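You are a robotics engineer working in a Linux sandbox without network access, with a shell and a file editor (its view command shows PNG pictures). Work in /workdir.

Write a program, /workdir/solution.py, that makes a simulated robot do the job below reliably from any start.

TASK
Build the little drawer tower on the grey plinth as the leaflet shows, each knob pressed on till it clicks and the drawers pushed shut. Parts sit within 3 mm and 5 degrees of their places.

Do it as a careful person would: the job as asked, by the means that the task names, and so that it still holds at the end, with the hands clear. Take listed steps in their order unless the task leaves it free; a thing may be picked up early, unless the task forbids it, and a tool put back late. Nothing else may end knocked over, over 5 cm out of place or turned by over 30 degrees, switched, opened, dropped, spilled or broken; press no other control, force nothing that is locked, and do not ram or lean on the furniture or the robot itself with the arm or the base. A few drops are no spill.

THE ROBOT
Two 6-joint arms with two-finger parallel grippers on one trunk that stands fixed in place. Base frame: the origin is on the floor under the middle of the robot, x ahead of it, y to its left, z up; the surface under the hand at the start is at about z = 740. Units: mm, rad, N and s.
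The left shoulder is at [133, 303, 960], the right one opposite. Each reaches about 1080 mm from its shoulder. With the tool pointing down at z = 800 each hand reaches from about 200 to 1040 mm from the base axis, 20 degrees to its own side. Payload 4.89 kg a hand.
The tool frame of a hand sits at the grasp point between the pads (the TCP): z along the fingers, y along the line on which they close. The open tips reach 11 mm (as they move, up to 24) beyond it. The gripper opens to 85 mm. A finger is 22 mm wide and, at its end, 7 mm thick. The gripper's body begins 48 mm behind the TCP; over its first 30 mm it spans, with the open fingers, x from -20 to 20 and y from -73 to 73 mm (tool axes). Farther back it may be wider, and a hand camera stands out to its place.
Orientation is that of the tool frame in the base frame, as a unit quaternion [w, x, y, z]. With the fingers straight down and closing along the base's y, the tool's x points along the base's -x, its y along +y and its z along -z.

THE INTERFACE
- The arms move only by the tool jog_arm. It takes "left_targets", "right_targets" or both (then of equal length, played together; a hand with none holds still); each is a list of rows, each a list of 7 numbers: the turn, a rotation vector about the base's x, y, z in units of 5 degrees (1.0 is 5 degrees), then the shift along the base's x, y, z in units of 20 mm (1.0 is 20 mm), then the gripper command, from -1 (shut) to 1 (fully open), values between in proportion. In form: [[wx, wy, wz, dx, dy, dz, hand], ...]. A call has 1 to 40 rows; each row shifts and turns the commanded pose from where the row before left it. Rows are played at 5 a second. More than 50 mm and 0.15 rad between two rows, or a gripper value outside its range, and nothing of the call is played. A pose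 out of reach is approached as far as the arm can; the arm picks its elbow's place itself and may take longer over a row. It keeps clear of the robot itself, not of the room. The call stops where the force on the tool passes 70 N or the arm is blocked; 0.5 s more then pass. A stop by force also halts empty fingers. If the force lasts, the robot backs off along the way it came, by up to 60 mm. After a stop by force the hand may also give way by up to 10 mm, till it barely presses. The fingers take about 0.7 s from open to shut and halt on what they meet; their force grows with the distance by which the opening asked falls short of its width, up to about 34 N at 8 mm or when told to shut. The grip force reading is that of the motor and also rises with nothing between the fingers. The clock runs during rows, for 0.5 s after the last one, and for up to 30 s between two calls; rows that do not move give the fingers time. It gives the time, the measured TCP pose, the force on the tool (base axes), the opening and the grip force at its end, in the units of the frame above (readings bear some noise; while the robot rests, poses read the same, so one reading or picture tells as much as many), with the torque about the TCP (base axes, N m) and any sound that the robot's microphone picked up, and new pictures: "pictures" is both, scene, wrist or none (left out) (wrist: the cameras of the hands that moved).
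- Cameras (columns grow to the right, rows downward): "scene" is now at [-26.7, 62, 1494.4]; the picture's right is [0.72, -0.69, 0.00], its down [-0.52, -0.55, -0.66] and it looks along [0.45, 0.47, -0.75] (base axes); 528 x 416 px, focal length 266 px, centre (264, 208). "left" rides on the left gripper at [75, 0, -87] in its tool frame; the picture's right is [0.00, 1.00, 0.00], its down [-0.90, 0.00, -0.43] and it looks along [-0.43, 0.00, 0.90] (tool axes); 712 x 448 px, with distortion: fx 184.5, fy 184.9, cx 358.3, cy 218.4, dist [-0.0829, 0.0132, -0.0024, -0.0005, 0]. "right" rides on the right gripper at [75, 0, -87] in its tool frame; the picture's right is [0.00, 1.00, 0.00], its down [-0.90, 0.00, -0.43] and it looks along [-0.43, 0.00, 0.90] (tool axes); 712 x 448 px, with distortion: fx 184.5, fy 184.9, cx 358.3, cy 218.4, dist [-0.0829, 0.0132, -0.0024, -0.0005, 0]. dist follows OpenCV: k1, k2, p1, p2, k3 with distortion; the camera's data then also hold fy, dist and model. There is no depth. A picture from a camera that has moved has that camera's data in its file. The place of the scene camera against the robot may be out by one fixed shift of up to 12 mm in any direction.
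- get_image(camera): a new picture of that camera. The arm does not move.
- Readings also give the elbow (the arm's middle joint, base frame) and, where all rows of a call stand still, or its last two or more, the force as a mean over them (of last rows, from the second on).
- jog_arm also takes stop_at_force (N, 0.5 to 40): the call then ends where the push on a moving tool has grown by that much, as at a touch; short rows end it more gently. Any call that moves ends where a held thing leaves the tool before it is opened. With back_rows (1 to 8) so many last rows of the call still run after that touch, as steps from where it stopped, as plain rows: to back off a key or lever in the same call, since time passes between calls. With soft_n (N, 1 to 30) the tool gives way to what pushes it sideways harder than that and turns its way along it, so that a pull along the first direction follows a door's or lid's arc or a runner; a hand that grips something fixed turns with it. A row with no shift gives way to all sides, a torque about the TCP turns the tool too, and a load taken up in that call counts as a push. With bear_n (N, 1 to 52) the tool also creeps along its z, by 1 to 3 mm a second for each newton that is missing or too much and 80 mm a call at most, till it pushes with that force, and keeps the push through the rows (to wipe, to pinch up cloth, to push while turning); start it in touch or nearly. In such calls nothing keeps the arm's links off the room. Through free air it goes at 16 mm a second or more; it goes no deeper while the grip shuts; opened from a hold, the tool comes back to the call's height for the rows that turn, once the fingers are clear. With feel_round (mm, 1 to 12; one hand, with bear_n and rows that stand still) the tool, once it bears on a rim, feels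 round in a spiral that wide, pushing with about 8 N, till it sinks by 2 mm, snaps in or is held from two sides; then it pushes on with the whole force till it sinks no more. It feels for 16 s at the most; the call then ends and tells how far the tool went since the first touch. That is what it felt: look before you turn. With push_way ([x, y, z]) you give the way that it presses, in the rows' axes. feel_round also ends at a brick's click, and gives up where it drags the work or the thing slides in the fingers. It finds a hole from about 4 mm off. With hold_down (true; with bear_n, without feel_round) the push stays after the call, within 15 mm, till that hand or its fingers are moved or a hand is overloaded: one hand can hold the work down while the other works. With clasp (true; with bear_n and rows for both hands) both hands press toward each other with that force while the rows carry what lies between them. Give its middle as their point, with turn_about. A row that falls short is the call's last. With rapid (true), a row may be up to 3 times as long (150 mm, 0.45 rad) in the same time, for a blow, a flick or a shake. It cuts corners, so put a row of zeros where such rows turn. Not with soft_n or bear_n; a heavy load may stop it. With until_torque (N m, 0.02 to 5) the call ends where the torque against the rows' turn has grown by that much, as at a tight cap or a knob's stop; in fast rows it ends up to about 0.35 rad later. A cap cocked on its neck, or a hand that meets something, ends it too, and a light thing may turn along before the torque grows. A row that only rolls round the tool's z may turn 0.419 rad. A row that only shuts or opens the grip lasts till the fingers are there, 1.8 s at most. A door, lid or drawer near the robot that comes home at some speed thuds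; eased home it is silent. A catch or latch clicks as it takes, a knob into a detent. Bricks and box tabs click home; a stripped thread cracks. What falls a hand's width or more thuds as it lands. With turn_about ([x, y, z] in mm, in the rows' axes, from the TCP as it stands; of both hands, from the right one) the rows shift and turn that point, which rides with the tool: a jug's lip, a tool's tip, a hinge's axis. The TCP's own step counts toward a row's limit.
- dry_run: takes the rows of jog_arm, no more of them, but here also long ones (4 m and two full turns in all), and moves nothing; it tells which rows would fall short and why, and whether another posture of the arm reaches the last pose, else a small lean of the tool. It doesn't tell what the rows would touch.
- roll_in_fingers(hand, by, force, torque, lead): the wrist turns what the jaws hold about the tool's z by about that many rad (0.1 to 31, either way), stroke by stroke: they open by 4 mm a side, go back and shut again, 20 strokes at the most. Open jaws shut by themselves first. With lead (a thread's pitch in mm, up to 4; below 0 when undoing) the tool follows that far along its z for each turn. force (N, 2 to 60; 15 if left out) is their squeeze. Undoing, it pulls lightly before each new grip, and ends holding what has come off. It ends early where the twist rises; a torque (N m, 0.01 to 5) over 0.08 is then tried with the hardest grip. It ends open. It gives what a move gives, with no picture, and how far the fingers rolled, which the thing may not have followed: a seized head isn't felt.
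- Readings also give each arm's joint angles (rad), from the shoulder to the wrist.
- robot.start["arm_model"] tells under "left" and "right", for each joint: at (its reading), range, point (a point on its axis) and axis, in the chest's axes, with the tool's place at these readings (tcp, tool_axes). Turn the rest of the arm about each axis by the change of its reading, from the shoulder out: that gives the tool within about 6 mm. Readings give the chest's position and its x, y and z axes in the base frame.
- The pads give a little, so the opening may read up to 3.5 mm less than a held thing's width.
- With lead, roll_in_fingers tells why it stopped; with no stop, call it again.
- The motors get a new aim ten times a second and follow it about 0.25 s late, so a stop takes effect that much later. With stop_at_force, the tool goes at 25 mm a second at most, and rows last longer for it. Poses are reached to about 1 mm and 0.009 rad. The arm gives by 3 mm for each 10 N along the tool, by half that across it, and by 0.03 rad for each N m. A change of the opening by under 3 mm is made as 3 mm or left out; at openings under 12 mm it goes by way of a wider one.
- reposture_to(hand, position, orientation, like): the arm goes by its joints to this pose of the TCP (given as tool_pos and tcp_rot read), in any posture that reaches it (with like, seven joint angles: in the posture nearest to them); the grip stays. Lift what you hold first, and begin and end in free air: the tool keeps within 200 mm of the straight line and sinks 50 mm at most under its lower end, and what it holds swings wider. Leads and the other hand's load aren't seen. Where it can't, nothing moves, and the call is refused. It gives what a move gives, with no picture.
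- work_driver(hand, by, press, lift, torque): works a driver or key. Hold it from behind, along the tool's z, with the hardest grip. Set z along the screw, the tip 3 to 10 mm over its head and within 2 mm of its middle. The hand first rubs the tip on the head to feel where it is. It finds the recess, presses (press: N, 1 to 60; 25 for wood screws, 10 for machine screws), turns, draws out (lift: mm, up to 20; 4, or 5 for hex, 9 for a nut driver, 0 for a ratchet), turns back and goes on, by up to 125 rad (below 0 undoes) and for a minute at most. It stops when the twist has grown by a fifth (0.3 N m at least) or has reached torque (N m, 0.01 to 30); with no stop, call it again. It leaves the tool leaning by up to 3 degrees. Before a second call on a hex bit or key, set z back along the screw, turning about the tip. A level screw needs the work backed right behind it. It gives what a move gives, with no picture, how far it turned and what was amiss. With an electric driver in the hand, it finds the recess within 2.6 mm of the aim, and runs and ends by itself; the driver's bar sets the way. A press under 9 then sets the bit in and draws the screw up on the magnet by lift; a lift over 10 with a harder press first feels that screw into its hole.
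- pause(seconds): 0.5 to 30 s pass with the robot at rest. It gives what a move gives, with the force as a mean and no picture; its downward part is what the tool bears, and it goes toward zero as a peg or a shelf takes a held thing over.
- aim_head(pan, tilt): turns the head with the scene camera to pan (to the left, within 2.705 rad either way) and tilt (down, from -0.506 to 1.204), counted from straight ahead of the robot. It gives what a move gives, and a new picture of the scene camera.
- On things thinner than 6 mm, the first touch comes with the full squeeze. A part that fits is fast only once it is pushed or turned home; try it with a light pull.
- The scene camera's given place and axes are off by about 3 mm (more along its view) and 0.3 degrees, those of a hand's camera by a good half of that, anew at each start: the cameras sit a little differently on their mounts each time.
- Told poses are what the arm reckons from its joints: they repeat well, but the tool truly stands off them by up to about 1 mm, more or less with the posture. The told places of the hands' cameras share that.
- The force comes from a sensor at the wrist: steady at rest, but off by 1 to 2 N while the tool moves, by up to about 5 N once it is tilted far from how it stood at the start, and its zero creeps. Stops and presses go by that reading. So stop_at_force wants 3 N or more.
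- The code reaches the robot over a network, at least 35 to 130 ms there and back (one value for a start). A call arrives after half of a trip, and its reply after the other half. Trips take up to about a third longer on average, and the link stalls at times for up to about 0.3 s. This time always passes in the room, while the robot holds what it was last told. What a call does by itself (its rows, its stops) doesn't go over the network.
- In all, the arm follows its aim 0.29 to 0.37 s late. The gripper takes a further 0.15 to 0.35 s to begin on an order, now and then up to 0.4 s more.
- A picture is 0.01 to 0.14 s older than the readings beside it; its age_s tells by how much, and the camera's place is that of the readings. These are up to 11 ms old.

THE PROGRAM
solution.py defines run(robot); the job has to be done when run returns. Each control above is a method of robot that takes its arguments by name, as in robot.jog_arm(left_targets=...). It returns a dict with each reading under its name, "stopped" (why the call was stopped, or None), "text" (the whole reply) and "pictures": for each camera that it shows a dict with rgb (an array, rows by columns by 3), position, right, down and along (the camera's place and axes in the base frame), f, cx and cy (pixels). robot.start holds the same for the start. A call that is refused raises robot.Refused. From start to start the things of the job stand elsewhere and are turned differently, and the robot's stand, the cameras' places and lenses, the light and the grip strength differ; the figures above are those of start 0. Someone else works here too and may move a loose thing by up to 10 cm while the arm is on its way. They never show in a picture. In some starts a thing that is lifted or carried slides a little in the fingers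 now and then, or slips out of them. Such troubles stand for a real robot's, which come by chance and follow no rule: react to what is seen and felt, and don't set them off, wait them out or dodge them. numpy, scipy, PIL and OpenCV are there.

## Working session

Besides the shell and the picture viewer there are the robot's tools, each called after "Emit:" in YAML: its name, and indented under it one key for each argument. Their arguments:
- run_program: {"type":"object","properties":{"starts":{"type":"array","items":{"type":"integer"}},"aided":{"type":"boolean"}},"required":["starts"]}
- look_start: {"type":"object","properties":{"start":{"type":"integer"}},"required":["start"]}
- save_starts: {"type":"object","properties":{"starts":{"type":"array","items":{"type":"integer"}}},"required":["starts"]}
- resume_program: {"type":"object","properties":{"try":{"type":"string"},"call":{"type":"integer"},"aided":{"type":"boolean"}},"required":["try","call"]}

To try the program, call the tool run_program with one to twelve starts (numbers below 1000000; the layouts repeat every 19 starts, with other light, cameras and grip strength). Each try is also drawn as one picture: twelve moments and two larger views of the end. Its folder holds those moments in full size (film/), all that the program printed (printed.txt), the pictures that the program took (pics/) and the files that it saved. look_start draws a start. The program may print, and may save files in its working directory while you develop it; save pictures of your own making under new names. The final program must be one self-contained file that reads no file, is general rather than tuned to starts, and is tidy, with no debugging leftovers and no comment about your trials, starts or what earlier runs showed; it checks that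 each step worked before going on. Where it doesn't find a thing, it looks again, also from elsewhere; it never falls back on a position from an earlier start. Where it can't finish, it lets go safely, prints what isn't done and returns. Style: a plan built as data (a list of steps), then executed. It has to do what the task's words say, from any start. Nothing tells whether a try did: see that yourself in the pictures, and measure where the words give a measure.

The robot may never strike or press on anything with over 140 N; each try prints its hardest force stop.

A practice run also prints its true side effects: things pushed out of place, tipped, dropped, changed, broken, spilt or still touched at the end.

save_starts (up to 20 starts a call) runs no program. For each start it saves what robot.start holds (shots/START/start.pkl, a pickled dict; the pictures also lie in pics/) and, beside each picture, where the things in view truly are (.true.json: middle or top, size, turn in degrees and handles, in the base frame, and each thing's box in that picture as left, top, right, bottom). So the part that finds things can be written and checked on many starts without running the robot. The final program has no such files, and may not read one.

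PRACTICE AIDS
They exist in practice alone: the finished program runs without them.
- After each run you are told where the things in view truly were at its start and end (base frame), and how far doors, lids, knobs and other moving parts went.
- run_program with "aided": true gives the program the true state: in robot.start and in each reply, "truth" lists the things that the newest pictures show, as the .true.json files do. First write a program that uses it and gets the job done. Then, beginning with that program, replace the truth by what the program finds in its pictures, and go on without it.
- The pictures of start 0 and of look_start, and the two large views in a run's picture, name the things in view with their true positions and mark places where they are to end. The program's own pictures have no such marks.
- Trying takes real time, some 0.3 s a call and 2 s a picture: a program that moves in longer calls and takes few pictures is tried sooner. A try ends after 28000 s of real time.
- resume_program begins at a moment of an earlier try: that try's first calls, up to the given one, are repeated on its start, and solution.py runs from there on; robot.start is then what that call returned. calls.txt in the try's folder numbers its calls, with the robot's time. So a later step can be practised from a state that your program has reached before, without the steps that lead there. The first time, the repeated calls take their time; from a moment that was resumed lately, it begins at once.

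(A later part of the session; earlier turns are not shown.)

```bash
cd /workdir; cat src/g_plan.py
```

```text
# ---------------------------------------------------------------- grips and strokes

Grips = namedtuple('Grips', 'poses costs opening width')       # tool poses in a part's axes
Way = namedtuple('Way', 'cost side grips grip origin goal')    # with the part's pose as it is taken and as it is left
Step = namedtuple('Step', 'action part level needs')           # needs: the part that must be in the tower before

SIDES, OTHER = ('left', 'right'), {'left': 'right', 'right': 'left'}
BACK, LIFT = shift([-70 * Z, -35 * Z, 0 * Z]), shift(70 * Z)
PAD, PINCH, STRADDLE = 11.0, 24.0, 36.0               # half a finger's width; openings around a wall and a knob
SHUT, PROUD = -55.7, 54.0                             # y of a shut drawer's front; how far it stands out when let go
TILTS = (0, 15, -15, 30, -30, 40, -40, 50, -50, 58, -58)


def clear_grips(shape, poses, costs, opening, width):
    balls = np.vstack(hand_balls(opening))
    gaps = Obstacles(walls_of(shape)).gaps(carry(np.array(poses)[:, None] @ BACK, balls[:, :3]), balls[:, 3])
    clear = gaps.min((1, 2)) > -0.5
    return Grips(np.array(poses)[clear], np.array(costs)[clear], opening, width)


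def reaching(rim, down, along, tilt, flip, depth, width=0.0):
    """The tool with its fingertips this deep beyond a point on a rim, tilted along the rim."""
    cos, sin, _ = heading(tilt)
    tips = aim(along * sin + down * cos, flip * along, rim + (depth - PAD * abs(sin)) * down)
    return tips @ shift(-fingertip(width) * Z)


def rim_grips(shape, offsets, depths, tilts=TILTS, walls=slice(4)):
    """Pinches on the walls of an open box. One that is both shallow and tilted lets the box sag."""
    poses, costs = [], []
    for wall in (w for w in walls_of(shape)[walls] if w.half[2] > 2):
        along = Y if wall.half[0] < 2 else X
        for offset, depth, tilt, flip in itertools.product(offsets, depths, tilts, (-1, 1)):
            poses.append(reaching(wall.pose[:3, 3] + offset * along + wall.half[2] * Z, -Z, along, tilt, flip, depth))
            sag = (tilt / 45) ** 2 * (24 / depths[0]) ** 3 + (offset / 35) ** 2
            costs.append(0.3 * sag + 1 - depth / depths[0])
    return clear_grips(shape, poses, costs, PINCH, 2 * walls_of(shape)[0].half[0])


def spanning(shape, spots, down, along, depth, opening, width):
    """Grips across the whole thickness of a part, at some spots on it."""
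    choices = list(itertools.product(np.array(spots), TILTS[:7], (-1, 1)))
    poses = [reaching(spot, down, along, tilt, flip, depth, width) for spot, tilt, flip in choices]
    return clear_grips(shape, poses, [0.4 * (tilt / 45) ** 2 for _, tilt, _ in choices], opening, width)


def pointings(choices, opening, width):
    """The tool at an angle to the z axis, the foremost corner of its fingertips at a place: (angle, place, cost)."""
    poses, costs = [], []
    for (angle, place, cost), flip in itertools.product(choices, (1, -1)):
        T = turn(Y, -angle) @ aim(-Z, flip * X)
        poses.append(shift(place - carry(T, np.array([[-flip * PAD * (angle > 0), 0, fingertip(width)]]))[0]) @ T)
        costs.append(cost + 1.0 * (flip < 0 < width))
    return Grips(np.array(poses), np.array(costs), opening, width)


def placed(grips, frames):
    """The same grips in each of the frames."""
    poses = (frames[:, None] @ grips.poses).reshape(-1, 4, 4)
    return grips._replace(poses=poses, costs=np.tile(grips.costs, len(frames)))


GRIPS = {                                             # those with which a part can be built in
    FRAME: rim_grips(FRAME, (0, -25, 25), (24,)),
    TOP: rim_grips(TOP, (0, -30, 30), (11.5,)),
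    DRAWER: rim_grips(DRAWER, (-18,), (25, 18), (30, 38, 45), slice(2)),
    KNOB: pointings([(45, (0, 0, 2.5), 0), (30, (-2.7, 0, 2.5), 0.3), (60, (2.7, 0, 2.5), 0.3), (60, (-2, 0, 2.5), 1)],
                    STRADDLE, 21.0),
}
SPARE_GRIPS = {                                       # others, with which it can be moved or turned over
    DRAWER: [spanning(DRAWER, grid((-39, 39), [0], [DRAWER_HEIGHT / 2]), Y, X, 24, 58.0, DRAWER_HEIGHT),
             rim_grips(DRAWER, (0, -20, 20), (24,)),
             placed(pointings([(45, (-1.5, 0, 1.2), 2)], PINCH, 5.6), aim(-Y, np.array([Z, -Z]), (0, 0, 20.4)))],
    KNOB: [placed(GRIPS[KNOB], shift([16.5 * Z]) @ turn(X, 180)), spanning(KNOB, [12.5 * Z], X, Z, 6, STRADDLE, 21.0)],
}
PUSHES = pointings([(45, (0, 0, 0), 0), (30, (0, 0, 0), 0.1), (55, (0, 0, 0), 0.1)], STRADDLE, STRADDLE)
HOLDS = pointings([(tilt, (-x, 0, 13), (tilt / 55) ** 2 + x / 50) for tilt in (0, 20, 40, 55) for x in (0, 20)], 0, 0)
STROKES = {                                           # a part's way to its seat, in the seat's axes
    FRAME: shift([30 * Z, 0 * Z]),
    TOP: shift([30 * Z, 0 * Z]),
    DRAWER: shift([(0, -distance, 1.8) for distance in (DRAWER_LENGTH + 18, 92, PROUD)]),
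    KNOB: shift([30 * Z, 15 * Z, 0 * Z]),
}
PLAY = {                                              # mm and degrees: how far off a part is sought, and may be
    FRAME: (((1, 1, 2.5), (2, 2, 1)), (3, 2.5)),
    TOP: (((1, 1, 2.5), (2, 2, 1)), (3, 2.5)),
    DRAWER: (((1, 5, 2), (3, 1, 1)), (15, 8)),
    KNOB: ((1.5, 1), (4, 5)),
}


def seat(shape, level):
    """Where a part belongs, in the tower's axes."""
    floor = PLINTH_HEIGHT + STOREY * level
    if shape is KNOB:
        return aim(-Y, -Z, (0, SHUT, floor + FLOOR + DRAWER_HEIGHT / 2))
    return shift((0, SHUT, floor + FLOOR) if shape is DRAWER else (0, 0, floor))


def alike(name, T):
    """All the poses that are the same as T for this thing."""
    return T @ turn(Z, np.arange(0, 360, kind_of(name).period or 22.5))


def fitting(side, frames, stroke, grips, obstacles, after=np.eye(4)):
    """The cost of each grip in each of the frames, along the stroke and back out."""
    tools = frames[:, None, None] @ stroke @ grips.poses[:, None]
    return strain(side, np.concatenate([after @ tools, tools[:, :, -1:] @ BACK[::-1]], 2), grips.opening, obstacles)


def some(grips, which):
    return grips._replace(poses=grips.poses[which], costs=grips.costs[which])


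# ---------------------------------------------------------------- what is known of the desk

TRAYS = ['frame tray', 'drawer tray']


def on_desk(T):
    return aim(Z, T[:3, 0], (*T[:2, 3], DESK_HEIGHT))


class World:
    """The poses of the loose things, and the tower with the parts that are built into it."""

    def __init__(self):
        self.forget()

    def forget(self):
        self.loose, self.built, self.tower, self.parked = {}, {}, np.eye(4), {}
        self.bounds = [block((-600, 2000), (-1500, 1800), (0, DESK_HEIGHT)), rod(-60, 0, (700, 1650), 130)]

    def copy(self):
        other = World()
        other.__dict__.update(self.__dict__, loose=dict(self.loose), built=dict(self.built))
        return other

    def things(self, without=()):
        poses = {**self.loose, **{name: self.tower @ T for name, T in self.built.items()}}
        return [(shape_of(name), T) for name, T in poses.items() if name not in without]

    def solids(self, without=()):
        solids = [s for shape, T in self.things(without) for s in moved(walls_of(shape), T)]
        if 'leaflet' in self.loose:
            board = LEAFLET.solids[0]
            solids += moved([board._replace(half=board.half + 6), block((-215, 215), (50, 105), (0, 265))],
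                            self.loose['leaflet'])
        return solids + self.bounds

    def obstacles(self, side, without=(), other=None, more=()):
        """What one arm must keep clear of; other: the other arm as solids, if it is not parked."""
        other = other or arm_solids(OTHER[side], self.parked[OTHER[side]], FULL_OPENING)
        return Obstacles([*self.solids(without), *other, *more])

    def middle(self, names):
        return np.mean([centre_of(shape_of(name), self.loose[name]) for name in names], 0)

    def footprint(self, names):
        return np.vstack([carry(self.loose[name], shape_of(name).corners) for name in names])

    def fence(self):
        """Bounds the room a little beyond the things on the sides away from the robot; picks parking places."""
        trays, spread = self.footprint(TRAYS), self.footprint(TRAYS + ['leaflet'])
        for quarter in range(4):
            T = turn(Z, bearing(self.loose['frame tray'][:3, 0]) + 90 * quarter)
            edge, bases = (spread @ T[:3, 0]).max(), max(MOUNT * MIRROR[side] @ T[:3, 0] for side in SIDES)
            wall = max((trays @ T[:3, 0]).max() + 190, edge + 20, bases + 340)
            if edge > bases:
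                self.bounds = self.bounds + moved([block((edge + 15, 3000), (-3000, 3000), (0, DESK_HEIGHT + 115)),
                                                   block((wall, 3000), (-3000, 3000), (0, 3000))], T)
        for side in SIDES:
            out = heading(np.arange(70, -30, -10)) * MIRROR[side]
            T = aim(-Z + 0 * out, -out, MOUNT * MIRROR[side] + 400 * out + 180 * Z)
            costs = strain(side, T[:, None], FULL_OPENING, Obstacles(self.solids())) + 0.02 * np.arange(len(T))
            self.parked[side] = joints_for(side, T[costs.argmin()])

    def floor_under(self, points):
        """The height of the desk or tray under each point."""
        heights = np.full(points.shape[:-1], DESK_HEIGHT)
        for name in set(TRAYS) & set(self.loose):
            local = carry(inverse(self.loose[name]), points)
            heights[np.all(np.abs(local[..., :2]) < shape_of(name).half[:2], -1)] += TRAY_FLOOR
        return heights

    def settled(self, name, T):
        """The pose put level on the desk or a tray, if it is nearly so."""
        shape = shape_of(name)
        up = np.round(T[2, :3]) @ T[:3, :3].T
        level = pose(Rotation.from_rotvec(np.cross(up, Z)).as_matrix(), centre_of(shape, T))
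        level = level @ shift(-centre_of(shape, T)) @ T
        corners = carry(level, shape.corners)
        floors = self.floor_under(corners)
        sink = floors[0] - corners[:, 2].min()
        return shift(sink * Z) @ level if up[2] > 0.998 and np.ptp(floors) == 0 and abs(sink) < 3.5 else T

    def free_for(self, name, poses, gap):
        """At which of the poses a part stands on the desk between the known things, this far from them."""
        points = carry(poses, skin(shape_of(name)))
        within = Delaunay(self.footprint(TRAYS + ['leaflet'])[:, :2]).find_simplex(points[..., :2]) >= 0
        points[..., 2] = np.maximum(points[..., 2], points[..., 2].min(-1, keepdims=True) + gap + 1)
        return within.all(-1) & (Obstacles(self.solids([name])).gaps(points).min(-1) > gap)

    def free_lane(self, site, gap):
        """Whether the plinth can be slid from where it is to the site, whichever way round."""
        return self.free_for('plinth', between(self.nearest_end(site), site, 12, 7)[2:], gap).all()

    def nearest_end(self, site):
        ends = alike('plinth', self.tower)
        return ends[apart(ends, site)[1].argmin()]

    def perches(self, name, T, views):
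        """Poses at which a part that fell from this pose may have come to lie on the tower."""
        sort, summit = kind_of(name), carry(self.tower, self.stack().corners)[:, 2].max()
        floor = summit - (2 * TOP.hollow.half[2] if sort.shape is KNOB else PEG / 2)
        lowered = shift((floor - carry(T, sort.shape.corners)[:, 2].min()) * Z) @ T
        seen = likely_places(sort.shape, lies_of(sort, 2), sort.likeness, views, self.tower[:3, 3], 65, 24, (), floor)
        return [lowered, *seen[:20]]

    def build(self, name, level):
        self.loose.pop(name, None)
        self.built[name] = seat(shape_of(name), level)

    def adopt(self, step):
        """Counts a loose part as built in if it is found in its place, a drawer if it lies well inside its bay."""
        name, shape = step.part, shape_of(step.part)
        goals, now = alike(name, seat(shape, step.level)), inverse(self.tower) @ self.loose[name]
        mm, degrees = apart(goals, now)
        if shape is DRAWER:
            mm = np.linalg.norm(carry(inverse(goals) @ now, DRAWER_LENGTH * Y[None])[:, 0] * (1, 0.06, 1), axis=1)
        near = {FRAME: (2.5 * (step.level > 0), 2.5), TOP: (2.5, 2.5), DRAWER: (5.5, 12), KNOB: (5, 25)}[shape]
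        if np.any((mm < near[0]) & (degrees < near[1])):
            self.build(name, step.level)
            self.built[name][1, 3] = now[1, 3] if shape is DRAWER else self.built[name][1, 3]
        return name in self.built

    def stack(self, without=()):
        return Stack([(shape_of(name), T) for name, T in self.built.items() if name not in without])

    def picks(self, name, side, grips):
        """For each grip, the cost of taking up a loose part with it, and the pose of the part to go by."""
        origins = alike(name, self.loose[name])
        costs = fitting(side, origins, np.eye(4)[None], grips, self.obstacles(side, [name]), LIFT)
        return costs.min(0) + grips.costs, origins[costs.argmin(0)]

    def placings(self, name, side, grips, goals, stroke):
        """The grips with which a part can go along the stroke to one of the goals, with their costs and goals."""
        points = carry(goals[:, None] @ stroke, skin(shape_of(name)))
        loose = [s for shape, T in self.things([name, *self.built, *TRAYS]) for s in moved(walls_of(shape), T)]
        gaps = Obstacles(loose).gaps(points).min((1, 2))
        clear = (gaps > 3) & (Obstacles(self.solids([name, *self.built])).gaps(points).min((1, 2)) > -2)
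        costs = np.full((len(goals), len(grips.poses)), np.inf)
        if clear.any() and costs.size:
            costs[clear] = fitting(side, goals[clear], stroke, grips, self.obstacles(side, [name]))
            costs[clear] += 6 * np.exp(-gaps[clear, None] / 6)
        good = np.isfinite(costs.min(0))
        return some(grips._replace(costs=grips.costs + costs.min(0)), good), goals[costs.argmin(0)[good]]

    def ways(self, name, goals, stroke, choice=None):
        """Ways to bring a part along the stroke to one of the goals, best first; choice: (side, grips) pairs."""
        ways = []
        for side, grips in choice or [(side, GRIPS[shape_of(name)]) for side in SIDES]:
            grips, ends = self.placings(name, side, grips, goals, stroke)
            if len(ends):
                costs, origins = self.picks(name, side, grips) if name in self.loose else (grips.costs, ends)
                ways += [Way(cost, side, grips, *rest) for cost, *rest in zip(costs, grips.poses, origins, ends)]
        return sorted((way for way in ways if way.cost < np.inf), key=first)

    def homing(self, step, site):
        """The goals and the stroke of a step. The first frame, once seated, slides the plinth to the site."""
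        shape = shape_of(step.part)
        if shape is FRAME and step.level == 0:
            slide = between(self.nearest_end(site), site, 20, 12) @ seat(FRAME, 0)
            return slide[:1], np.vstack([STROKES[FRAME], inverse(slide[0]) @ slide])
        goals = alike(step.part, self.tower @ seat(shape, step.level))
        return goals[goals[:, 2, 0] < -0.3] if shape is KNOB else goals, STROKES[shape]

    def nudge(self, side, frame, distance, grips, without=(), other=None):
        """The best way for an empty hand to come along the frame's z: its cost, and its last pose in the frame."""
        rolls = turn(Z, np.arange(0, 360, 22.5))
        stroke = shift(np.linspace(distance * Z, 0, 2 + int(distance / 16)))
        costs = grips.costs + fitting(side, frame @ rolls, stroke, grips, self.obstacles(side, without, other))
        roll, grip = np.unravel_index(costs.argmin(), costs.shape)
        return costs[roll, grip], rolls[roll] @ grips.poses[grip]

    def standing_out(self, name):
        """How far from its bay a hand has to begin in order to push a drawer."""
        return max(SHUT - self.built[name][1, 3], PROUD) + 15

    def push(self, side, step):
        return self.nudge(side, self.tower @ seat(KNOB, step.level), self.standing_out(step.part), PUSHES,
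                          [step.part, *(name for name in self.built if shape_of(name) is KNOB)])

    def hold(self, side, tool):
        """How the other hand best holds the tower down while this one presses a knob on, ending at this pose."""
        q = joints_for(side, shift(np.outer([0, -60], self.tower[:3, 1])) @ tool)
        presser = [s for each in q if np.isfinite(each).all() for s in arm_solids(side, each, STRADDLE)]
        return self.nudge(OTHER[side], self.tower @ seat(TOP, 3), 30, HOLDS, other=presser)

    def with_hold(self, ways):
        """The best of the ways to press a knob on, counting the hold that goes with each."""
        best = [way for side in SIDES for way in [w for w in ways if w.side == side][:2]]
        best = [way._replace(cost=way.cost + self.hold(way.side, way.goal @ way.grip)[0]) for way in best]
        return sorted((way for way in best if way.cost < np.inf), key=first)

    def free_places(self, name, rest, near):
        """Poses around a place at which a part can rest, out of the lane in front of the tower."""
        spots = near * (1, 1, 0) + grid(range(-480, 481, 40), range(-480, 481, 40), [0])
        spots[:, 2] = self.floor_under(spots)
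        spots = spots[Obstacles(self.solids([name])).gaps(spots + 25 * Z) > 15]
        poses = (shift(spots)[:, None] @ turn(Z, np.arange(0, 360, 20.0)) @ rest).reshape(-1, 4, 4)
        crowded = self.copy()
        crowded.bounds = self.bounds + moved([block((-110, 110), (-330, 0), (0, 200))], self.tower)
        return poses[crowded.free_for(name, poses, 25.0 if shape_of(name) is KNOB else 12.0)]

    def stopover(self, name, near, onward=None, choice=None):
        """A way to set a part down in a free place, from where one of the onward (side, grips) can take it; or None."""
        sort = kind_of(name)
        if not choice:
            kinds = [GRIPS[sort.shape], *SPARE_GRIPS.get(sort.shape, [])]
            choice = [(side, some(grips, np.isfinite(self.picks(name, side, grips)[0])))
                      for grips in kinds for side in SIDES]
        for rest in sort.rests:
            usable = [(side, some(grips, (rest @ grips.poses)[:, 2, 2] < -0.2)) for side, grips in choice]
            if not any(len(grips.poses) for _, grips in usable):
                continue
            poses = self.free_places(name, rest, near)
            costs = np.full(len(poses), np.inf if onward else 0.0)
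            for side, grips in onward or ():
                grips = some(grips, (rest @ grips.poses)[:, 2, 2] < -0.2)
                grips = some(grips, np.argsort(grips.costs)[:6])
                if len(grips.poses) and len(poses):
                    picks = fitting(side, poses, np.eye(4)[None], grips, self.obstacles(side, [name]), LIFT)
                    costs = np.minimum(costs, (picks + grips.costs).min(1))
            costs += np.linalg.norm(poses[:, :3, 3] - near, axis=1) / 400
            ways = []
            for k in np.argsort(costs)[:min(np.isfinite(costs).sum(), 300)]:
                stroke = inverse(poses[k]) @ shift([40 * Z, 0 * Z]) @ poses[k]
                found = self.ways(name, alike(name, poses[k]), stroke, usable)
                ways += [way._replace(cost=way.cost + costs[k]) for way in found[:1]]
                if len(ways) == 10:
                    break
            if ways:
                return min(ways, key=first)
        return None


# ---------------------------------------------------------------- the plan

FRAMES, KNOBS = ([f'{name} {n}' for n in (1, 2, 3)] for name in ('frame', 'knob'))
DRAWERS = ['pink drawer', 'teal drawer', 'purple drawer']     # from the bottom up, as the leaflet shows them
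PARTS = [*FRAMES, 'top', *DRAWERS, *KNOBS]
USUAL_COST = {'stack': 0.1, 'slide in': 0.6, 'push shut': 0.4, 'press on': 3.4}     # even with plenty of room


def make_plan(world):
    """The job as a list of steps in the leaflet's order. Of like parts, one that is in no other's way goes last."""
    def in_turn(names):
        def cost(order):
            rest, total = world.copy(), 0
            for name in order:
                total += min(5, *(rest.picks(name, side, GRIPS[shape_of(name)])[0].min() for side in SIDES))
                del rest.loose[name]
            return total
        return min(itertools.permutations(names), key=cost)

    storeys, drawers = ['plinth', *in_turn(FRAMES), 'top'], [(name, DRAWERS.index(name)) for name in in_turn(DRAWERS)]
    plan = [Step('stack', name, level, storeys[level]) for level, name in enumerate(storeys[1:])]
    for name, level in drawers:
        plan += [Step('slide in', name, level, 'top'), Step('push shut', name, level, name)]
    plan += [Step('press on', name, level, DRAWERS[level]) for level, name in enumerate(KNOBS)]
    return plan + [Step('push shut', name, level, name) for name, level in drawers]


def choose_site(world, plan):
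    """The pose for the tower at which all steps go best, as near as may be to where the plinth lies."""
    stages, stage = [], world.copy()
    for step in dict.fromkeys(plan):
        grips, choice, base = GRIPS[shape_of(step.part)], [], np.inf
        for side in SIDES if step.part in stage.loose else ():
            costs = stage.picks(step.part, side, grips)[0]
            choice.append((side, some(grips, np.argsort(costs)[:min(np.isfinite(costs).sum(), 24)])))
            base = min(base, costs.min())
        stages.append((step, stage.copy(), choice, base))
        stage.build(step.part, step.level)

    def cost_of(site, step, stage, choice, base):
        stage, grips = stage.copy(), GRIPS[shape_of(step.part)]
        stage.tower = stage.tower if step is plan[0] else site
        if step.action == 'push shut':
            return min(stage.push(side, step)[0] for side in SIDES)
        if step is plan[0] and not stage.free_lane(site, 3.5):
            return np.inf
        goals, stroke = stage.homing(step, site)
        if base == np.inf:
            placings = (stage.placings(step.part, side, grips, goals, stroke)[0] for side in SIDES)
            return min(each.costs.min(initial=np.inf) for each in placings)
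        ways = stage.ways(step.part, goals, stroke, choice)
        ways = stage.with_hold(ways) if step.action == 'press on' else ways
        return ways[0].cost - base if ways else np.inf

    offsets = np.array(list(itertools.product(*[np.arange(-240, 241, 40)] * 2, [0])))
    sites = (shift(offsets)[:, None] @ world.tower @ turn(Z, np.arange(0, 360, 12.0))).reshape(-1, 4, 4)
    mm, degrees = apart(sites, world.tower)
    degrees = np.minimum(degrees, 180 - degrees)
    moving = mm / 100 + degrees / 60 + 0.3 * (mm + degrees > 1) + 1.5 * ((mm > 45) | (degrees > 27))
    free = world.free_for('plinth', sites, 5.0) | (moving < 0.01)
    best, least = world.tower, np.inf
    for site, total in sorted(zip(sites[free], moving[free]), key=lambda pair: pair[1]):
        costs = []
        for entry in stages:
            if total + sum(costs) >= least or sum(costs) == np.inf:
                stages.insert(0, stages.pop(int(np.argmax(costs or [0]))))
                break
            costs.append(max(cost_of(site, *entry) - USUAL_COST[entry[0].action], 0))
        if len(costs) == len(stages) and total + sum(costs) < least:
            best, least = site, total + sum(costs)
    DBG.update(sites=free.sum(), least=least, parts=[(e[0].part, round(float(cost_of(best, *e)), 1)) for e in stages])  #DBG
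    return best
DBG = {}  #DBG
```

```bash
cd /workdir; cat src/e_finding.py src/h_arm.py
```

```text
# ---------------------------------------------------------------- finding the things

Kind = namedtuple('Kind', 'shape likeness period doubtful rests lookalikes')


def resting(shape, R):
    """The shape turned like this and set on the origin."""
    corners = carry(R, np.vstack([carry(s.pose, grid(*np.outer(s.half, (-1, 1)))) for s in shape.solids]))
    return shift(-np.append(carry(R, shape.middle[None])[0, :2], corners[:, 2].min())) @ R


def kind(shape, likeness, period, doubtful, rests=(np.eye(4),), lookalikes=()):
    """period: the turn about its z after which it is the same; rests: how it can lie, the usual way first."""
    return Kind(shape, likeness, period, doubtful, [resting(shape, R) for R in rests], lookalikes)


BOX_RESTS = [turn(X, 0), turn(X, -90), turn(Y, 90), turn(Y, -90), turn(X, 180)]
KINDS = {
    'frame tray': kind(tray(310, 310), grey, 90, 0.3),
    'drawer tray': kind(tray(220, 270), grey, 180, 0.3),
    'leaflet': kind(LEAFLET, grey, 360, 0.55),
    'plinth': kind(PLINTH, grey, 180, 0.48, lookalikes=(90,)),
    'frame': kind(FRAME, grey, 360, 0.47, BOX_RESTS, (90, 180, 270)),
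    'top': kind(TOP, grey, 180, 0.45, BOX_RESTS[::4], (90,)),
    'knob': kind(KNOB, grey, 0, 0.45, turn(Y, [0, 70, 90, 180])),
    'drawer': kind(DRAWER, colourful, 360, 0.48, [BOX_RESTS[1], BOX_RESTS[0], *BOX_RESTS[2:]]),
}
HUES = {'pink drawer': 348, 'teal drawer': 167, 'purple drawer': 288}


@functools.cache
def kind_of(name):
    return next(sort for word, sort in KINDS.items() if word in name)


def shape_of(name):
    return kind_of(name).shape


def neighbours(shape, T, things):
    """Those of the things (shape, pose) that stand near enough to hide some of this one."""
    reach = shape.half.max() + 120
    return [(other, where) for other, where in things if other.half.max() < 100 or other is LEAFLET
            if np.linalg.norm(centre_of(other, where) - centre_of(shape, T)) < other.half.max() + reach]


def overlap(shape, T, other, where):
    """Whether two things would be in one another; what lies on a tray or in the top is not."""
    if other.half[2] < 6 < shape.half[2] and shape is not PLINTH or shape.half[2] < 6 < other.half[2]:
        return False
    local = carry(inverse(where) @ T, shape.middle + 0.7 * shape.half * grid(*[np.linspace(-1, 1, 5)] * 3))
    if other is LEAFLET:
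        return np.any(local[:, 2] < 1.7 * (local[:, 1] + 96), where=np.all(np.abs(local[:, :2]) < (210, 96), 1))
    within = np.all(np.abs(local - other.middle) < other.half, 1)
    return np.any(within & ~inside(other.hollow, local) if other is TOP and shape is not TOP else within)


def best_views(shape, T, views, others, count=4):
    """The views that show most of the shape, near ones first."""
    def worth(view):
        points = carry(T, shape.corners)
        return view.in_sight(points, others).sum() / np.linalg.norm(points.mean(0) - view.eye) ** 2
    return sorted(views, key=worth, reverse=True)[:count]


def hollowness(T, views, others):
    """Above zero where the pictures show a drawer open as at this pose: by its inner corners and by uneven shade."""
    votes, mouth = 0.0, grid(range(-43, 44, 8), range(5, 108, 8), [DRAWER_HEIGHT])
    for view in views:
        facing = unit(view.eye - centre_of(DRAWER, T)) @ T[:3, 2]
        points, along, shows, inner = view.edges(DRAWER, T, others)
        spots = mouth[view.in_sight(carry(T, mouth), others)]
        if facing > 0.12 and inner.any():
            _, places, strength, weight = steps_near(view, points[inner], along[inner], shows[inner], True, T[:3, 3],
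                                                     np.zeros((6, 6)))
            votes += min(facing, 0.4) * (np.max(strength * np.exp(-0.5 * (places / 1.2) ** 2), -1) - 0.48) @ weight
        if facing > 0.12 and len(spots) > len(mouth) / 4:
            shade = np.log(view.sample(view.project(carry(T, spots)), view.hsv)[:, 2] + 8)
            uneven = np.abs(shade - spots @ np.linalg.lstsq(spots, shade, rcond=None)[0]).mean()
            votes += 0.3 * len(spots) / len(mouth) * math.log(np.clip(uneven / 0.075, 0.5, 2))
    return votes


def inspect(sort, guess, views, things, lean=1.5):
    """Fits a thing near a rough guess that may lean by so many degrees. Returns a score up to 1, and the pose."""
    shape = sort.shape
    others = neighbours(shape, guess, things)
    views = best_views(shape, guess, views, others)
    loose = np.clip(shape.half.max() / 12, 2.5, 8)
    rise, swing = max(2.5, shape.half.max() * math.radians(lean)), max(3, lean, 110 / shape.half.max())
    T = fit(shape, guess, views, (loose, loose, rise), (lean, lean, swing), others, rounds=3 + (lean > 2)).pose
    support, seen = judge(shape, T, views, others)
    enough = min(shape.half.max() / 3, 15)
    return support * seen / (seen + enough) * min(1.0, coverage(shape, T, views, sort.likeness, others) / 0.8), T


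def right_way_round(sort, T, views, things):
    """The pose, or that of its lookalikes which the pictures bear out best."""
    shape = sort.shape
    if shape is DRAWER:
        flipped = T @ shift(shape.middle) @ turn(Y, 180) @ shift(-shape.middle)
        return max(T, flipped, key=lambda each: hollowness(each, views, neighbours(shape, T, things)))
    if not sort.lookalikes or T[2, 2] < 0.9:
        return T
    return max((inspect(sort, T @ turn(Z, angle), views, things) for angle in (0, *sort.lookalikes)), key=first)[1]


def lies_of(sort, mess):
    """How a thing may lie, with the headings to try: as usual (mess 0), on any side (1), or leaning as well (2)."""
    rests = sort.rests[:None if mess else 1]
    if mess > 1 and sort.shape is not KNOB:
        rests = rests + [resting(sort.shape, turn(axis, angle) @ R)
                         for R in rests for axis in (X, Y) for angle in (-30, -15, 15, 30, 45)]
    step = np.clip(330 // sort.shape.half.max(), 3, 30)
    return [(R, np.arange(0, sort.period or 1 if abs(R[2, 2]) > 0.999 else 360, step)) for R in rests]


def by_colour(found, names, views, things):
    """The same finds, the drawers among them named by their hues. The light shifts these, but keeps their order."""
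    drawers, hues = [name for name in found if name in HUES], []
    for name in drawers:
        others = things + [(shape_of(other), T) for other, T in found.items() if other != name]
        colours = colours_on(DRAWER, found[name], views, neighbours(DRAWER, found[name], others))
        hues.append(bearing((colourful(colours) * colours[:, 1]) @ heading(colours[:, 0])))
    best = min(itertools.permutations([name for name in names if name in HUES], len(drawers)),
               key=lambda order: sum(angle_between(hue, HUES[name]) ** 2 for hue, name in zip(hues, order)))
    if drawers: log('   hues', best, np.round(hues))  #DBG
    return {dict(zip(drawers, best)).get(name, name): T for name, T in found.items()}


def candidates(sort, count, views, centre, radius, things, mess):
    """Rough poses at which a kind of thing may lie, clear of the known things."""
    solid = [(shape, T) for shape, T in things if 6 < shape.half[2] < 100 and sort.shape.half[2] > 6]
    guesses = likely_places(sort.shape, lies_of(sort, mess), sort.likeness, views, centre, radius, 2 * count, solid)
    return [T for T in guesses if not any(overlap(sort.shape, T, *thing) for thing in things)][:count]


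def recognise(names, views, centre, radius, things, mess=0, hints=(), lenience=0.0):
    """Poses of the named things around a centre, among known things (shape, pose). Those not seen are left out.

    hints are pairs of a name and a pose that is worth trying for it. The usual way to lie is preferred.
    Lenience does not go for knobs: the corner of a tray looks too much like one.
    """
    offers = []
    for sort in KINDS.values():
        number = sum(kind_of(name) is sort for name in names)
        if number:
            guesses = [T for name, T in hints if kind_of(name) is sort]
            for level in {0, mess}:
                guesses += candidates(sort, 6 + 6 * number + 6 * level, views, centre, radius, things, level)
            tried = sorted((inspect(sort, T, views, things) for T in guesses), key=first, reverse=True)
            if mess:
                tried += [inspect(sort, T, views, things, 7) for _, T in tried[:4 * mess + 2 * number]]
            usual = sort.rests[0][2, :3]
            offers += [(score, T, sort, score + 0.05 * (T[2, :3] @ usual > 0.9)) for score, T in tried]
    found = {}
    for score, T, sort, _ in sorted(offers, key=lambda offer: -offer[3]):
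        free = [name for name in names if kind_of(name) is sort and name not in found]
        rivals = [thing for thing in things if thing[0] is sort.shape] + [(shape_of(n), at) for n, at in found.items()]
        needed = sort.doubtful - lenience * (sort.shape is not KNOB)
        if free and score > needed and not any(overlap(sort.shape, T, *each) for each in rivals):
            found[free[0]] = T
            log('   found', free[0], round(score, 2), centre_of(sort.shape, T).round(), T[2, :3].round(2))  #DBG
    found = by_colour(found, names, views, things)
    return {name: right_way_round(kind_of(name), T, views,
                                  things + [(shape_of(n), at) for n, at in found.items() if n != name])
            for name, T in found.items()}


def find_tower(stack, guess, views, things):
    """The pose of what has been built, up to a hand's width from the guess; the guess itself if nothing shows."""
    sort = Kind(stack, lambda hsv: np.ones_like(hsv[..., 0]), 360, 0.36, [], (90,) * (len(stack.parts) == 1))
    score, T = inspect(sort, guess, views, things)
    lies = [(np.eye(4), bearing(guess[:3, 0]) + np.arange(-45, 46, 5))]
    guesses = likely_places(stack, lies, sort.likeness, views, guess[:3, 3], 130, 6)
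    better, elsewhere = max((inspect(sort, each, views, things) for each in guesses), key=first, default=(0, T))
    log('   find tower', round(score, 2), round(better, 2), show(inverse(guess) @ T), show(inverse(guess) @ elsewhere))  #DBG
    if better > max(score, sort.doubtful) + 0.05:
        return right_way_round(sort, elsewhere, views, things)
    return T if score > sort.doubtful else guess


# ---------------------------------------------------------------- moving an arm

SLIDES = [(0.7, 0.2, 0.1, 3), (4, 5, 0.1, 4), (2, 3, 5, 6), (9, 14, 0.1, 6)]     # mm, swing and sag in degrees, rounds


class Setback(Exception):
    """Something did not go as it should."""


class Arm:
    """One arm with its gripper and camera. `pose` is as measured; `target` is where the last row aimed."""

    def __init__(self, robot, side, world, doubts):
        self.robot, self.side, self.world = robot, side, world
        self.doubts = doubts                          # where it notes a part that slips out, or a touch by the hand
        self.part = self.grip = self.taken = None     # the part held; the tool's pose in its axes; the Way of taking it
        self.sure = True                              # whether that grip can be trusted
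        self.clicked = False                          # whether a click was heard since this was last cleared
        self.note(robot.start)
        self.target, self.opening = self.pose, self.width
        self.picture = robot.start['pictures'][side]
        self.lens = inverse(self.pose) @ camera_pose(self.picture)
        view = self.view(self.pose)
        fingers = fit(view.pads, self.pose, [view], 2.5, 0.1, axes=self.pose[:3, :3])
        if fingers.support > 0.5:
            self.lens = inverse(fingers.pose) @ view.camera

    def note(self, reply):
        w, x, y, z = reply[f'{self.side}_tcp_rot']
        self.pose = pose(Rotation.from_quat([x, y, z, w]).as_matrix(), reply[f'{self.side}_tool_pos'])
        self.width = reply[f'{self.side}_gripper_width']
        self.force = np.array(reply[f'{self.side}_contact_force'])
        self.clicked |= bool(re.search('^heard.*(snap|click)', reply.get('text', ''), re.MULTILINE))

    @property
    def joints(self):
        near = joints_for(self.side, shift(np.outer([0, -3, -10], unit(self.target[:3, 3]))) @ self.target)
        return near[np.isfinite(near).all(1).argmax()]

    @property
    def held(self):
        """The pose of the part in the hand."""
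        return self.pose @ inverse(self.grip)

    def solids(self):
        solids = arm_solids(self.side, self.joints, self.width)
        return solids + (moved(walls_of(shape_of(self.part)), self.held) if self.part else [])

    def play(self, poses, **options):
        """Goes through the poses, one in each row. Returns whether the arm went all the way."""
        poses = np.concatenate([self.target[None], poses])
        turns, shifts = twist(poses[:-1], poses[1:])
        hand = np.full(len(turns), min(2 * self.opening / FULL_OPENING - 1, 1))
        rows = np.column_stack([np.degrees(turns) / 5, shifts / 20, hand])
        for some_rows in np.array_split(rows, math.ceil(len(rows) / 40)):
            try:
                reply = self.robot.jog_arm(**{f'{self.side}_targets': some_rows.tolist()}, **options)
            except self.robot.Refused as refusal:
                self.target = self.pose
                raise Setback(f'a move was refused ({refusal})') from None
            self.note(reply)
            if reply['stopped']:
                break
        turn_off, shift_off = twist(poses[-1], self.pose)
        self.target = self.pose
        if not reply['stopped'] and np.linalg.norm(shift_off) < 1.5:      # half of a small miss is the joints' play
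            self.target = pose(Rotation.from_rotvec(-turn_off / 2).as_matrix() @ self.pose[:3, :3],
                               self.pose[:3, 3] - shift_off / 2)
        if self.part and self.width < 0.4 * self.taken.grips.width:
            name, self.part = self.part, None
            self.doubts[name] = self.held
            raise Setback(f'the {name} slipped out of the fingers')
        return not reply['stopped']

    def rest(self, rows, **options):
        return self.play(np.array([self.target] * rows), **options)

    def shut_to(self, opening):
        self.opening = opening
        self.rest(5)

    def go(self, poses):
        """Goes through the poses and makes sure that the hand has come to the last one, without touching anything."""
        way = np.concatenate([self.target[None], poses])
        went = self.play(poses)
        if not went or np.linalg.norm(self.force) > 10:
            self.doubts['hand'] = self.pose
            row = apart(way, self.pose)[0].argmin()
            earlier = np.flatnonzero(apart(way[:row], self.pose)[0] > 30) if row else []
            self.play(between(self.target, way[max(earlier, default=0)])[1:])
            raise Setback(f'the {self.side} hand was stopped on its way')
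        if 2 < apart(self.pose, poses[-1])[0] < 25:
            self.play(between(self.target, poses[-1])[[-1, -1]])
        mm, degrees = apart(self.pose, poses[-1])
        if mm > 4 or degrees > 2:
            raise Setback(f'the {self.side} hand did not arrive')

    def straight(self, *goals, step=25.0):
        legs = [between(a, b, step, 5.0)[1:] for a, b in zip([self.target, *goals], goals)]
        self.go(np.concatenate([rows for leg in legs for rows in (leg, leg[-1:])]))

    def follow(self, postures):
        legs = []
        for a, b in zip(postures, postures[1:]):
            fine = posture(self.side, np.linspace(a, b, 41))[0]
            mm, degrees = apart(fine[:-1], fine[1:])
            leg = posture(self.side, np.linspace(a, b, 2 + int(40 * max(mm.max() / 40, degrees.max() / 7.5))))[0]
            legs += [leg[1:], leg[-1:], leg[-1:]]
        self.go(np.concatenate(legs))

    def feel(self, goal, newtons, step=4.0):
        """Goes straight toward the goal until it is there or meets this much force. Returns the way left."""
        self.play(between(self.target, goal, step)[1:], stop_at_force=newtons)
        return apart(self.pose, goal)[0]

    def grasp(self, name, way, goal):
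        """Shuts the fingers on a part, and opens them again unless both the width and a picture bear the grip out."""
        self.shut_to(0.0)
        off, width = inverse(goal) @ self.pose, way.grips.width
        log('   width', self.width, 'at', show(off))  #DBG
        if max(width - 4, width / 2) < self.width < width + 3:
            grip = way.grip @ shift(off[:3, 3] * (1, 0, 1)) @ turn(Y, math.degrees(twist(np.eye(4), off)[0][1]))
            self.part, self.taken, self.sure = name, way._replace(grip=grip), True
            self.look()
        if not (self.part and self.sure):
            self.part = None
            self.shut_to(way.grips.opening)

    def release(self):
        """Opens the fingers and draws them back."""
        self.part = None
        self.shut_to(self.taken.grips.opening)
        self.straight(self.target @ BACK[0], step=15.0)

    def hold(self):
        """The present grip as the only choice for the planner."""
        return [(self.side, self.taken.grips._replace(poses=self.grip[None], costs=np.zeros(1)))]

    def view(self, tool):
        """The last picture with the geometry that it has when the tool is at this pose."""
        view = View(self.picture, tool, self.lens, self.width)
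        view.load = [(shape_of(self.part), tool @ inverse(self.grip))] if self.part else []
        return view

    def look(self):
        self.picture = self.robot.get_image(camera=self.side)['pictures'][self.side]
        if self.part:
            self.gauge()
        return self.view(self.pose)

    def gauge(self):
        """Measures how the part lies in the fingers: much as it was taken, unless the picture shows that it slid."""
        shape, view = shape_of(self.part), View(self.picture, self.pose, self.lens, self.width)
        guess, pinch = self.pose @ inverse(self.taken.grip), self.pose[:3, 3] + 15 * self.pose[:3, 2]
        axes = aim(self.pose[:3, 1], centre_of(shape, guess) - view.eye)[:3, :3]
        around = neighbours(shape, guess, self.world.things([self.part]))
        shows = 0.05 if shape is KNOB else 1.0        # the picture tells neither a knob's distance nor its lean
        best, *others = (fit(shape, guess, [view], (mm * shows, mm, 0.08), shows * np.array([sag, sag, swing]), around,
                             axes, rounds, pinch) for mm, swing, sag, rounds in SLIDES)
        for found in others:
            slide = np.abs(carry(found.pose, shape.corners) - carry(best.pose, shape.corners)).max()
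            if found.support > best.support + (0.05 if slide > 2 else 0.12):
                log('   SLID', f'{best.support:.2f} {found.support:.2f}', show(inverse(self.pose) @ found.pose @ self.taken.grip))  #DBG
                best, self.taken = found, self.taken._replace(grip=inverse(found.pose) @ self.pose)
        log('   in hand', self.part, f'{best.support:.2f}', [round(float(f.support), 2) for f in others], round(best.seen), 'off', show(self.taken.grip @ inverse(self.pose) @ best.pose), 'w', self.width)  #DBG
        self.grip, self.sure = inverse(best.pose) @ self.pose, self.sure and best.support > 0.4
```

```bash
cd /workdir; sed -n 95,112p runs/028_start50/log.txt | cut -c1-220; echo ...; sed -n 160,240p runs/028_start50/log.txt | cut -c1-220
```

```text
   tower 0.52 0.52 59 change (-0.0 0.5 -1.0|0.0 0.1 0.3)  [true off [-0.1  0.1 -0.9] yaw -0.3]
   check top 0.58 67 (0.0 -0.1 -0.2|-0.2 0.1 -0.2)
   colour 0.99
STEP slide in teal drawer 1 top # 107
  take teal drawer right 1.08 grip (46.9 20.9 47.7|-100.8 100.8 41.8) # 108
   sharpen teal drawer 0.59 49 change (-0.2 -0.5 -0.3|0.1 -0.5 -0.1) [true off [-0.6 -0.3  1.1] yaw -0.2]
   width 2.7 at (-0.8 0.1 -0.9|0.0 -0.1 -0.2)
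   in hand teal drawer 0.64 [0.65, 0.65, 0.65] 41 off (-0.0 -0.1 0.4|-0.2 0.0 -0.0) w 2.7
DROP teal drawer (719.6 -29.6 926.8|-41.1 101.7 -101.7) tower (-33.4 -191.6 186.9|-66.1 74.4 -74.3) # 116
SETBACK 119 the teal drawer slipped out of the fingers
   find tower 0.49 0.5 (1.4 -1.1 -1.2|-0.2 -0.9 -0.2) (1.2 -1.2 -0.2|-0.0 -0.6 -0.3)
   still there? pink drawer 0.19 (2.7 -2.5 -1.6|-0.9 1.2 0.1)
   still there? purple drawer 0.25 (-10.9 7.9 -9.8|2.4 5.7 -0.8)
   still there? knob 1 0.62 (0.2 -0.5 0.9|0.4 -0.3 0.7)
   still there? knob 2 0.22 (0.1 0.3 2.3|0.2 -0.3 0.3)
   still there? knob 3 0.52 (-0.3 -1.2 1.1|-0.3 -0.0 0.0)
   found teal drawer 0.49 [685. -63. 761.] [ 0.05 -0.03 -1.  ]
   hues ('teal drawer',) [168.]
...
STEP slide in pink drawer 0 top # 180
  take pink drawer right 1.52 grip (-46.9 25.9 42.3|-110.4 110.4 29.6) # 180
   sharpen pink drawer 0.54 56 change (-0.3 0.5 -1.9|0.4 0.8 -0.9) [true off [ 3.5 -3.5 -4.7] yaw 178.6]
   width 3.2 at (-0.6 -0.2 -0.4|-0.0 0.1 0.1)
   in hand pink drawer 0.54 [0.56, 0.57, 0.56] 47 off (-0.0 -0.3 2.2|-0.1 -0.0 -0.0) w 3.2
   in hand pink drawer 0.40 [0.46, 0.48, 0.46] 47 off (-0.0 -0.5 1.3|-0.3 -0.0 -0.0) w 2.7
   vantage -0.53 [110.  55.  45. -20.] # 189
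   in hand pink drawer 0.45 [0.46, 0.46, 0.45] 47 off (-0.0 -0.0 1.6|-0.0 -0.0 -0.0) w 2.7
   tower 0.53 0.53 132 change (-0.2 0.6 0.1|-0.2 -0.1 -0.3)  [true off [ 0.4  0.1 -0.8] yaw -0.9]
   in hand pink drawer 0.46 [0.46, 0.49, 0.47] 47 off (-0.1 -0.6 1.4|-0.0 -0.0 -0.0) w 2.7
   ready (0.3 10.0 0.1|-0.1 -0.2 -0.0)
      #196 stopped in row 4 (right hand): force's l | 
SETBACK 197 the pink drawer did not go into its place
   vantage -0.43 [110.  55.  45. -20.] # 197
   in hand pink drawer 0.44 [0.44, 0.44, 0.44] 47 off (-0.0 0.3 1.4|0.0 -0.0 0.0) w 2.7
   tower 0.53 0.53 133 change (-0.1 0.1 -0.2|-0.0 0.0 -0.1)  [true off [ 0.4  0.3 -1. ] yaw -1.0]
   in hand pink drawer 0.45 [0.46, 0.48, 0.47] 47 off (-0.0 -0.5 1.5|-0.1 0.0 0.0) w 2.7
   ready (-0.3 10.0 0.7|0.2 -0.0 0.1)
      #204 stopped in row 4 (right hand): force's l | 
SETBACK 205 the pink drawer did not go into its place
   vantage -0.29 [110.  55.  45. -20.] # 205
   in hand pink drawer 0.44 [0.44, 0.44, 0.44] 47 off (-0.0 0.4 1.4|0.0 -0.0 -0.0) w 2.7
   tower 0.53 0.53 132 change (-0.4 0.5 -0.1|0.0 0.0 -0.3)  [true off [ 0.4 -0.1 -1.1] yaw -0.3]
   in hand pink drawer 0.47 [0.47, 0.48, 0.48] 47 off (0.0 -0.5 1.4|-0.1 -0.0 0.0) w 2.7
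   ready (-0.1 9.6 -0.3|0.1 0.3 -0.1)
      #212 stopped in row 4 (right hand): force's l | 
SETBACK 213 the pink drawer did not go into its place
   SLID 0.45 0.51 (-1.3 0.4 0.2|1.4 1.6 0.7)
   in hand pink drawer 0.51 [0.47, 0.51, 0.47] 46 off (0.0 -0.0 0.0|0.0 0.0 -0.0) w 2.7
   SLID 0.43 0.51 (0.5 -0.3 -1.9|-1.0 -1.2 -0.2)
   in hand pink drawer 0.51 [0.48, 0.51, 0.48] 47 off (-0.0 0.0 0.0|-0.0 0.0 -0.0) w 2.7
   in hand pink drawer 0.55 [0.56, 0.56, 0.56] 47 off (0.0 0.0 -0.3|-0.2 0.0 0.0) w 2.7
   find tower 0.48 0.48 (-1.1 0.9 0.2|0.1 0.3 0.0) (-1.0 0.8 0.2|0.1 0.3 0.0)
   vantage -0.36 [110.  55.  45. -20.] # 219
   in hand pink drawer 0.38 [0.39, 0.47, 0.38] 47 off (-0.0 0.3 -0.3|0.0 0.0 0.0) w 2.7
   tower 0.53 0.53 131 change (1.2 0.2 -0.3|0.0 -0.0 -0.5)  [true off [ 0.3  0.6 -0.8] yaw -0.7]
   in hand pink drawer 0.47 [0.5, 0.5, 0.48] 47 off (-0.0 0.3 -0.4|0.1 0.0 0.0) w 2.7
SETBACK 223 the pink drawer does not lie right in the fingers
  stopover ('right', np.float64(2.2), '(729.4 183.2 852.0|-64.3 -76.6 76.6)')
   in hand pink drawer 0.53 [0.53, 0.54, 0.53] 46 off (-0.0 0.0 -0.2|-0.3 -0.0 0.0) w 2.7
      #227 stopped in row 11 (right hand): force's  | 
  take pink drawer right 1.05 grip (46.9 20.9 47.7|-100.8 100.8 41.8) # 229
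   sharpen pink drawer 0.24 50 change (9.0 0.1 -6.3|1.5 -2.2 1.9) [true off [-69.5 -22.2  45.4] yaw 179.1]
SETBACK 231 the pink drawer is not where it was
   find tower 0.44 0.44 (-0.1 -1.9 -0.8|-0.4 0.2 0.3) (-0.1 -1.9 -0.8|-0.4 0.2 0.3)
   still there? purple drawer 0.48 (-1.3 2.6 1.0|0.7 2.3 0.5)
   found pink drawer 0.53 [789. 208. 758.] [ 0.03 -0.02 -1.  ]
   hues ('pink drawer',) [-13.]
  refound pink drawer (841.2 219.1 739.2|-2.7 0.1 102.3) [true off [ 6.3 -0.6 -1.8] yaw 179.3]
  take pink drawer left 2.96 grip (46.9 25.9 42.3|-110.4 110.4 29.6) # 239
   sharpen pink drawer 0.59 57 change (3.3 0.9 0.3|1.8 -1.7 0.6) [true off [5.6 1.5 0.1] yaw 179.9]
   width 2.7 at (-0.4 0.1 -0.2|0.1 0.2 -0.1)
   in hand pink drawer 0.44 [0.44, 0.45, 0.44] 49 off (0.0 0.2 0.5|0.0 0.0 0.0) w 2.7
   in hand pink drawer 0.47 [0.47, 0.5, 0.48] 49 off (0.1 -0.1 0.4|0.1 -0.0 0.1) w 2.7
   vantage -0.43 [-110.   55.   45.   20.] # 247
   in hand pink drawer 0.54 [0.54, 0.57, 0.54] 49 off (0.1 -0.2 0.4|0.0 -0.1 0.1) w 2.7
   tower 0.62 0.62 132 change (0.1 2.3 0.3|0.1 -0.0 0.4)  [true off [ 0.5  0.9 -0.2] yaw 0.0]
   in hand pink drawer 0.56 [0.57, 0.57, 0.57] 50 off (0.0 -0.0 0.3|-0.2 -0.0 -0.0) w 2.7
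   ready (0.2 10.0 -0.2|0.1 -0.0 0.1)
   in hand pink drawer 0.56 [0.57, 0.58, 0.57] 49 off (0.0 -0.1 0.2|-0.2 -0.1 0.0) w 2.7
   tower 0.37 0.29 11 change (-0.8 -0.5 -0.4|-0.1 0.0 0.3)  [true off [-0.5  1.  -0.5] yaw 0.3]
   in 0.8 (-0.5 -53.5 2.1|0.0 -0.0 0.1) [-0.6  0.1 -0.8]
   in hand pink drawer 0.53 [0.54, 0.54, 0.54] 44 off (0.0 -0.2 0.2|-0.2 -0.0 0.0) w 2.7
   tower 0.65 0.61 24 change (-0.3 -1.1 0.5|-0.1 0.0 0.7)  [true off [-0.5  0.2  0.4] yaw 0.7]
   tower 0.60 0.60 67 change (0.5 0.3 -0.8|0.1 -0.1 -1.3)  [true off [ 0.1  0.2 -0.5] yaw -0.6]
   check pink drawer 0.65 47 (0.8 1.6 0.3|1.1 -0.2 0.2)
   colour 0.99
STEP push shut pink drawer 0 pink drawer # 261
      #263 stopped in row 18 (left hand): force's l | 
   pushed 7.5 [-0.9  0.4 -0.3]
   vantage -0.43 [-110.   55.    0.    0.] # 264
   tower 0.55 0.55 80 change (0.0 3.1 0.4|-0.0 0.1 0.5)  [true off [ 1.2  0.5 -0. ] yaw -0.1]
   check pink drawer 0.55 27 (-1.0 -1.7 -0.1|0.1 0.3 -0.6)
SETBACK 266 the pink drawer is not shut
      #268 stopped in row 18 (left hand): force's l | 
   pushed 8.1 [-0.8  0.9 -0.3]
   vantage -0.38 [ 0.  0. 90.  0.] # 269
   tower 0.62 0.62 83 change (-0.2 3.8 -0.6|0.1 -0.1 0.0)  [true off [ 1.5  0.5 -0.6] yaw -0.1]
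   check pink drawer 0.71 25 (-0.4 -0.5 0.3|-0.3 0.1 -0.1)
SETBACK 271 the pink drawer is not shut
      #273 stopped in row 18 (left hand): force's l | 
```

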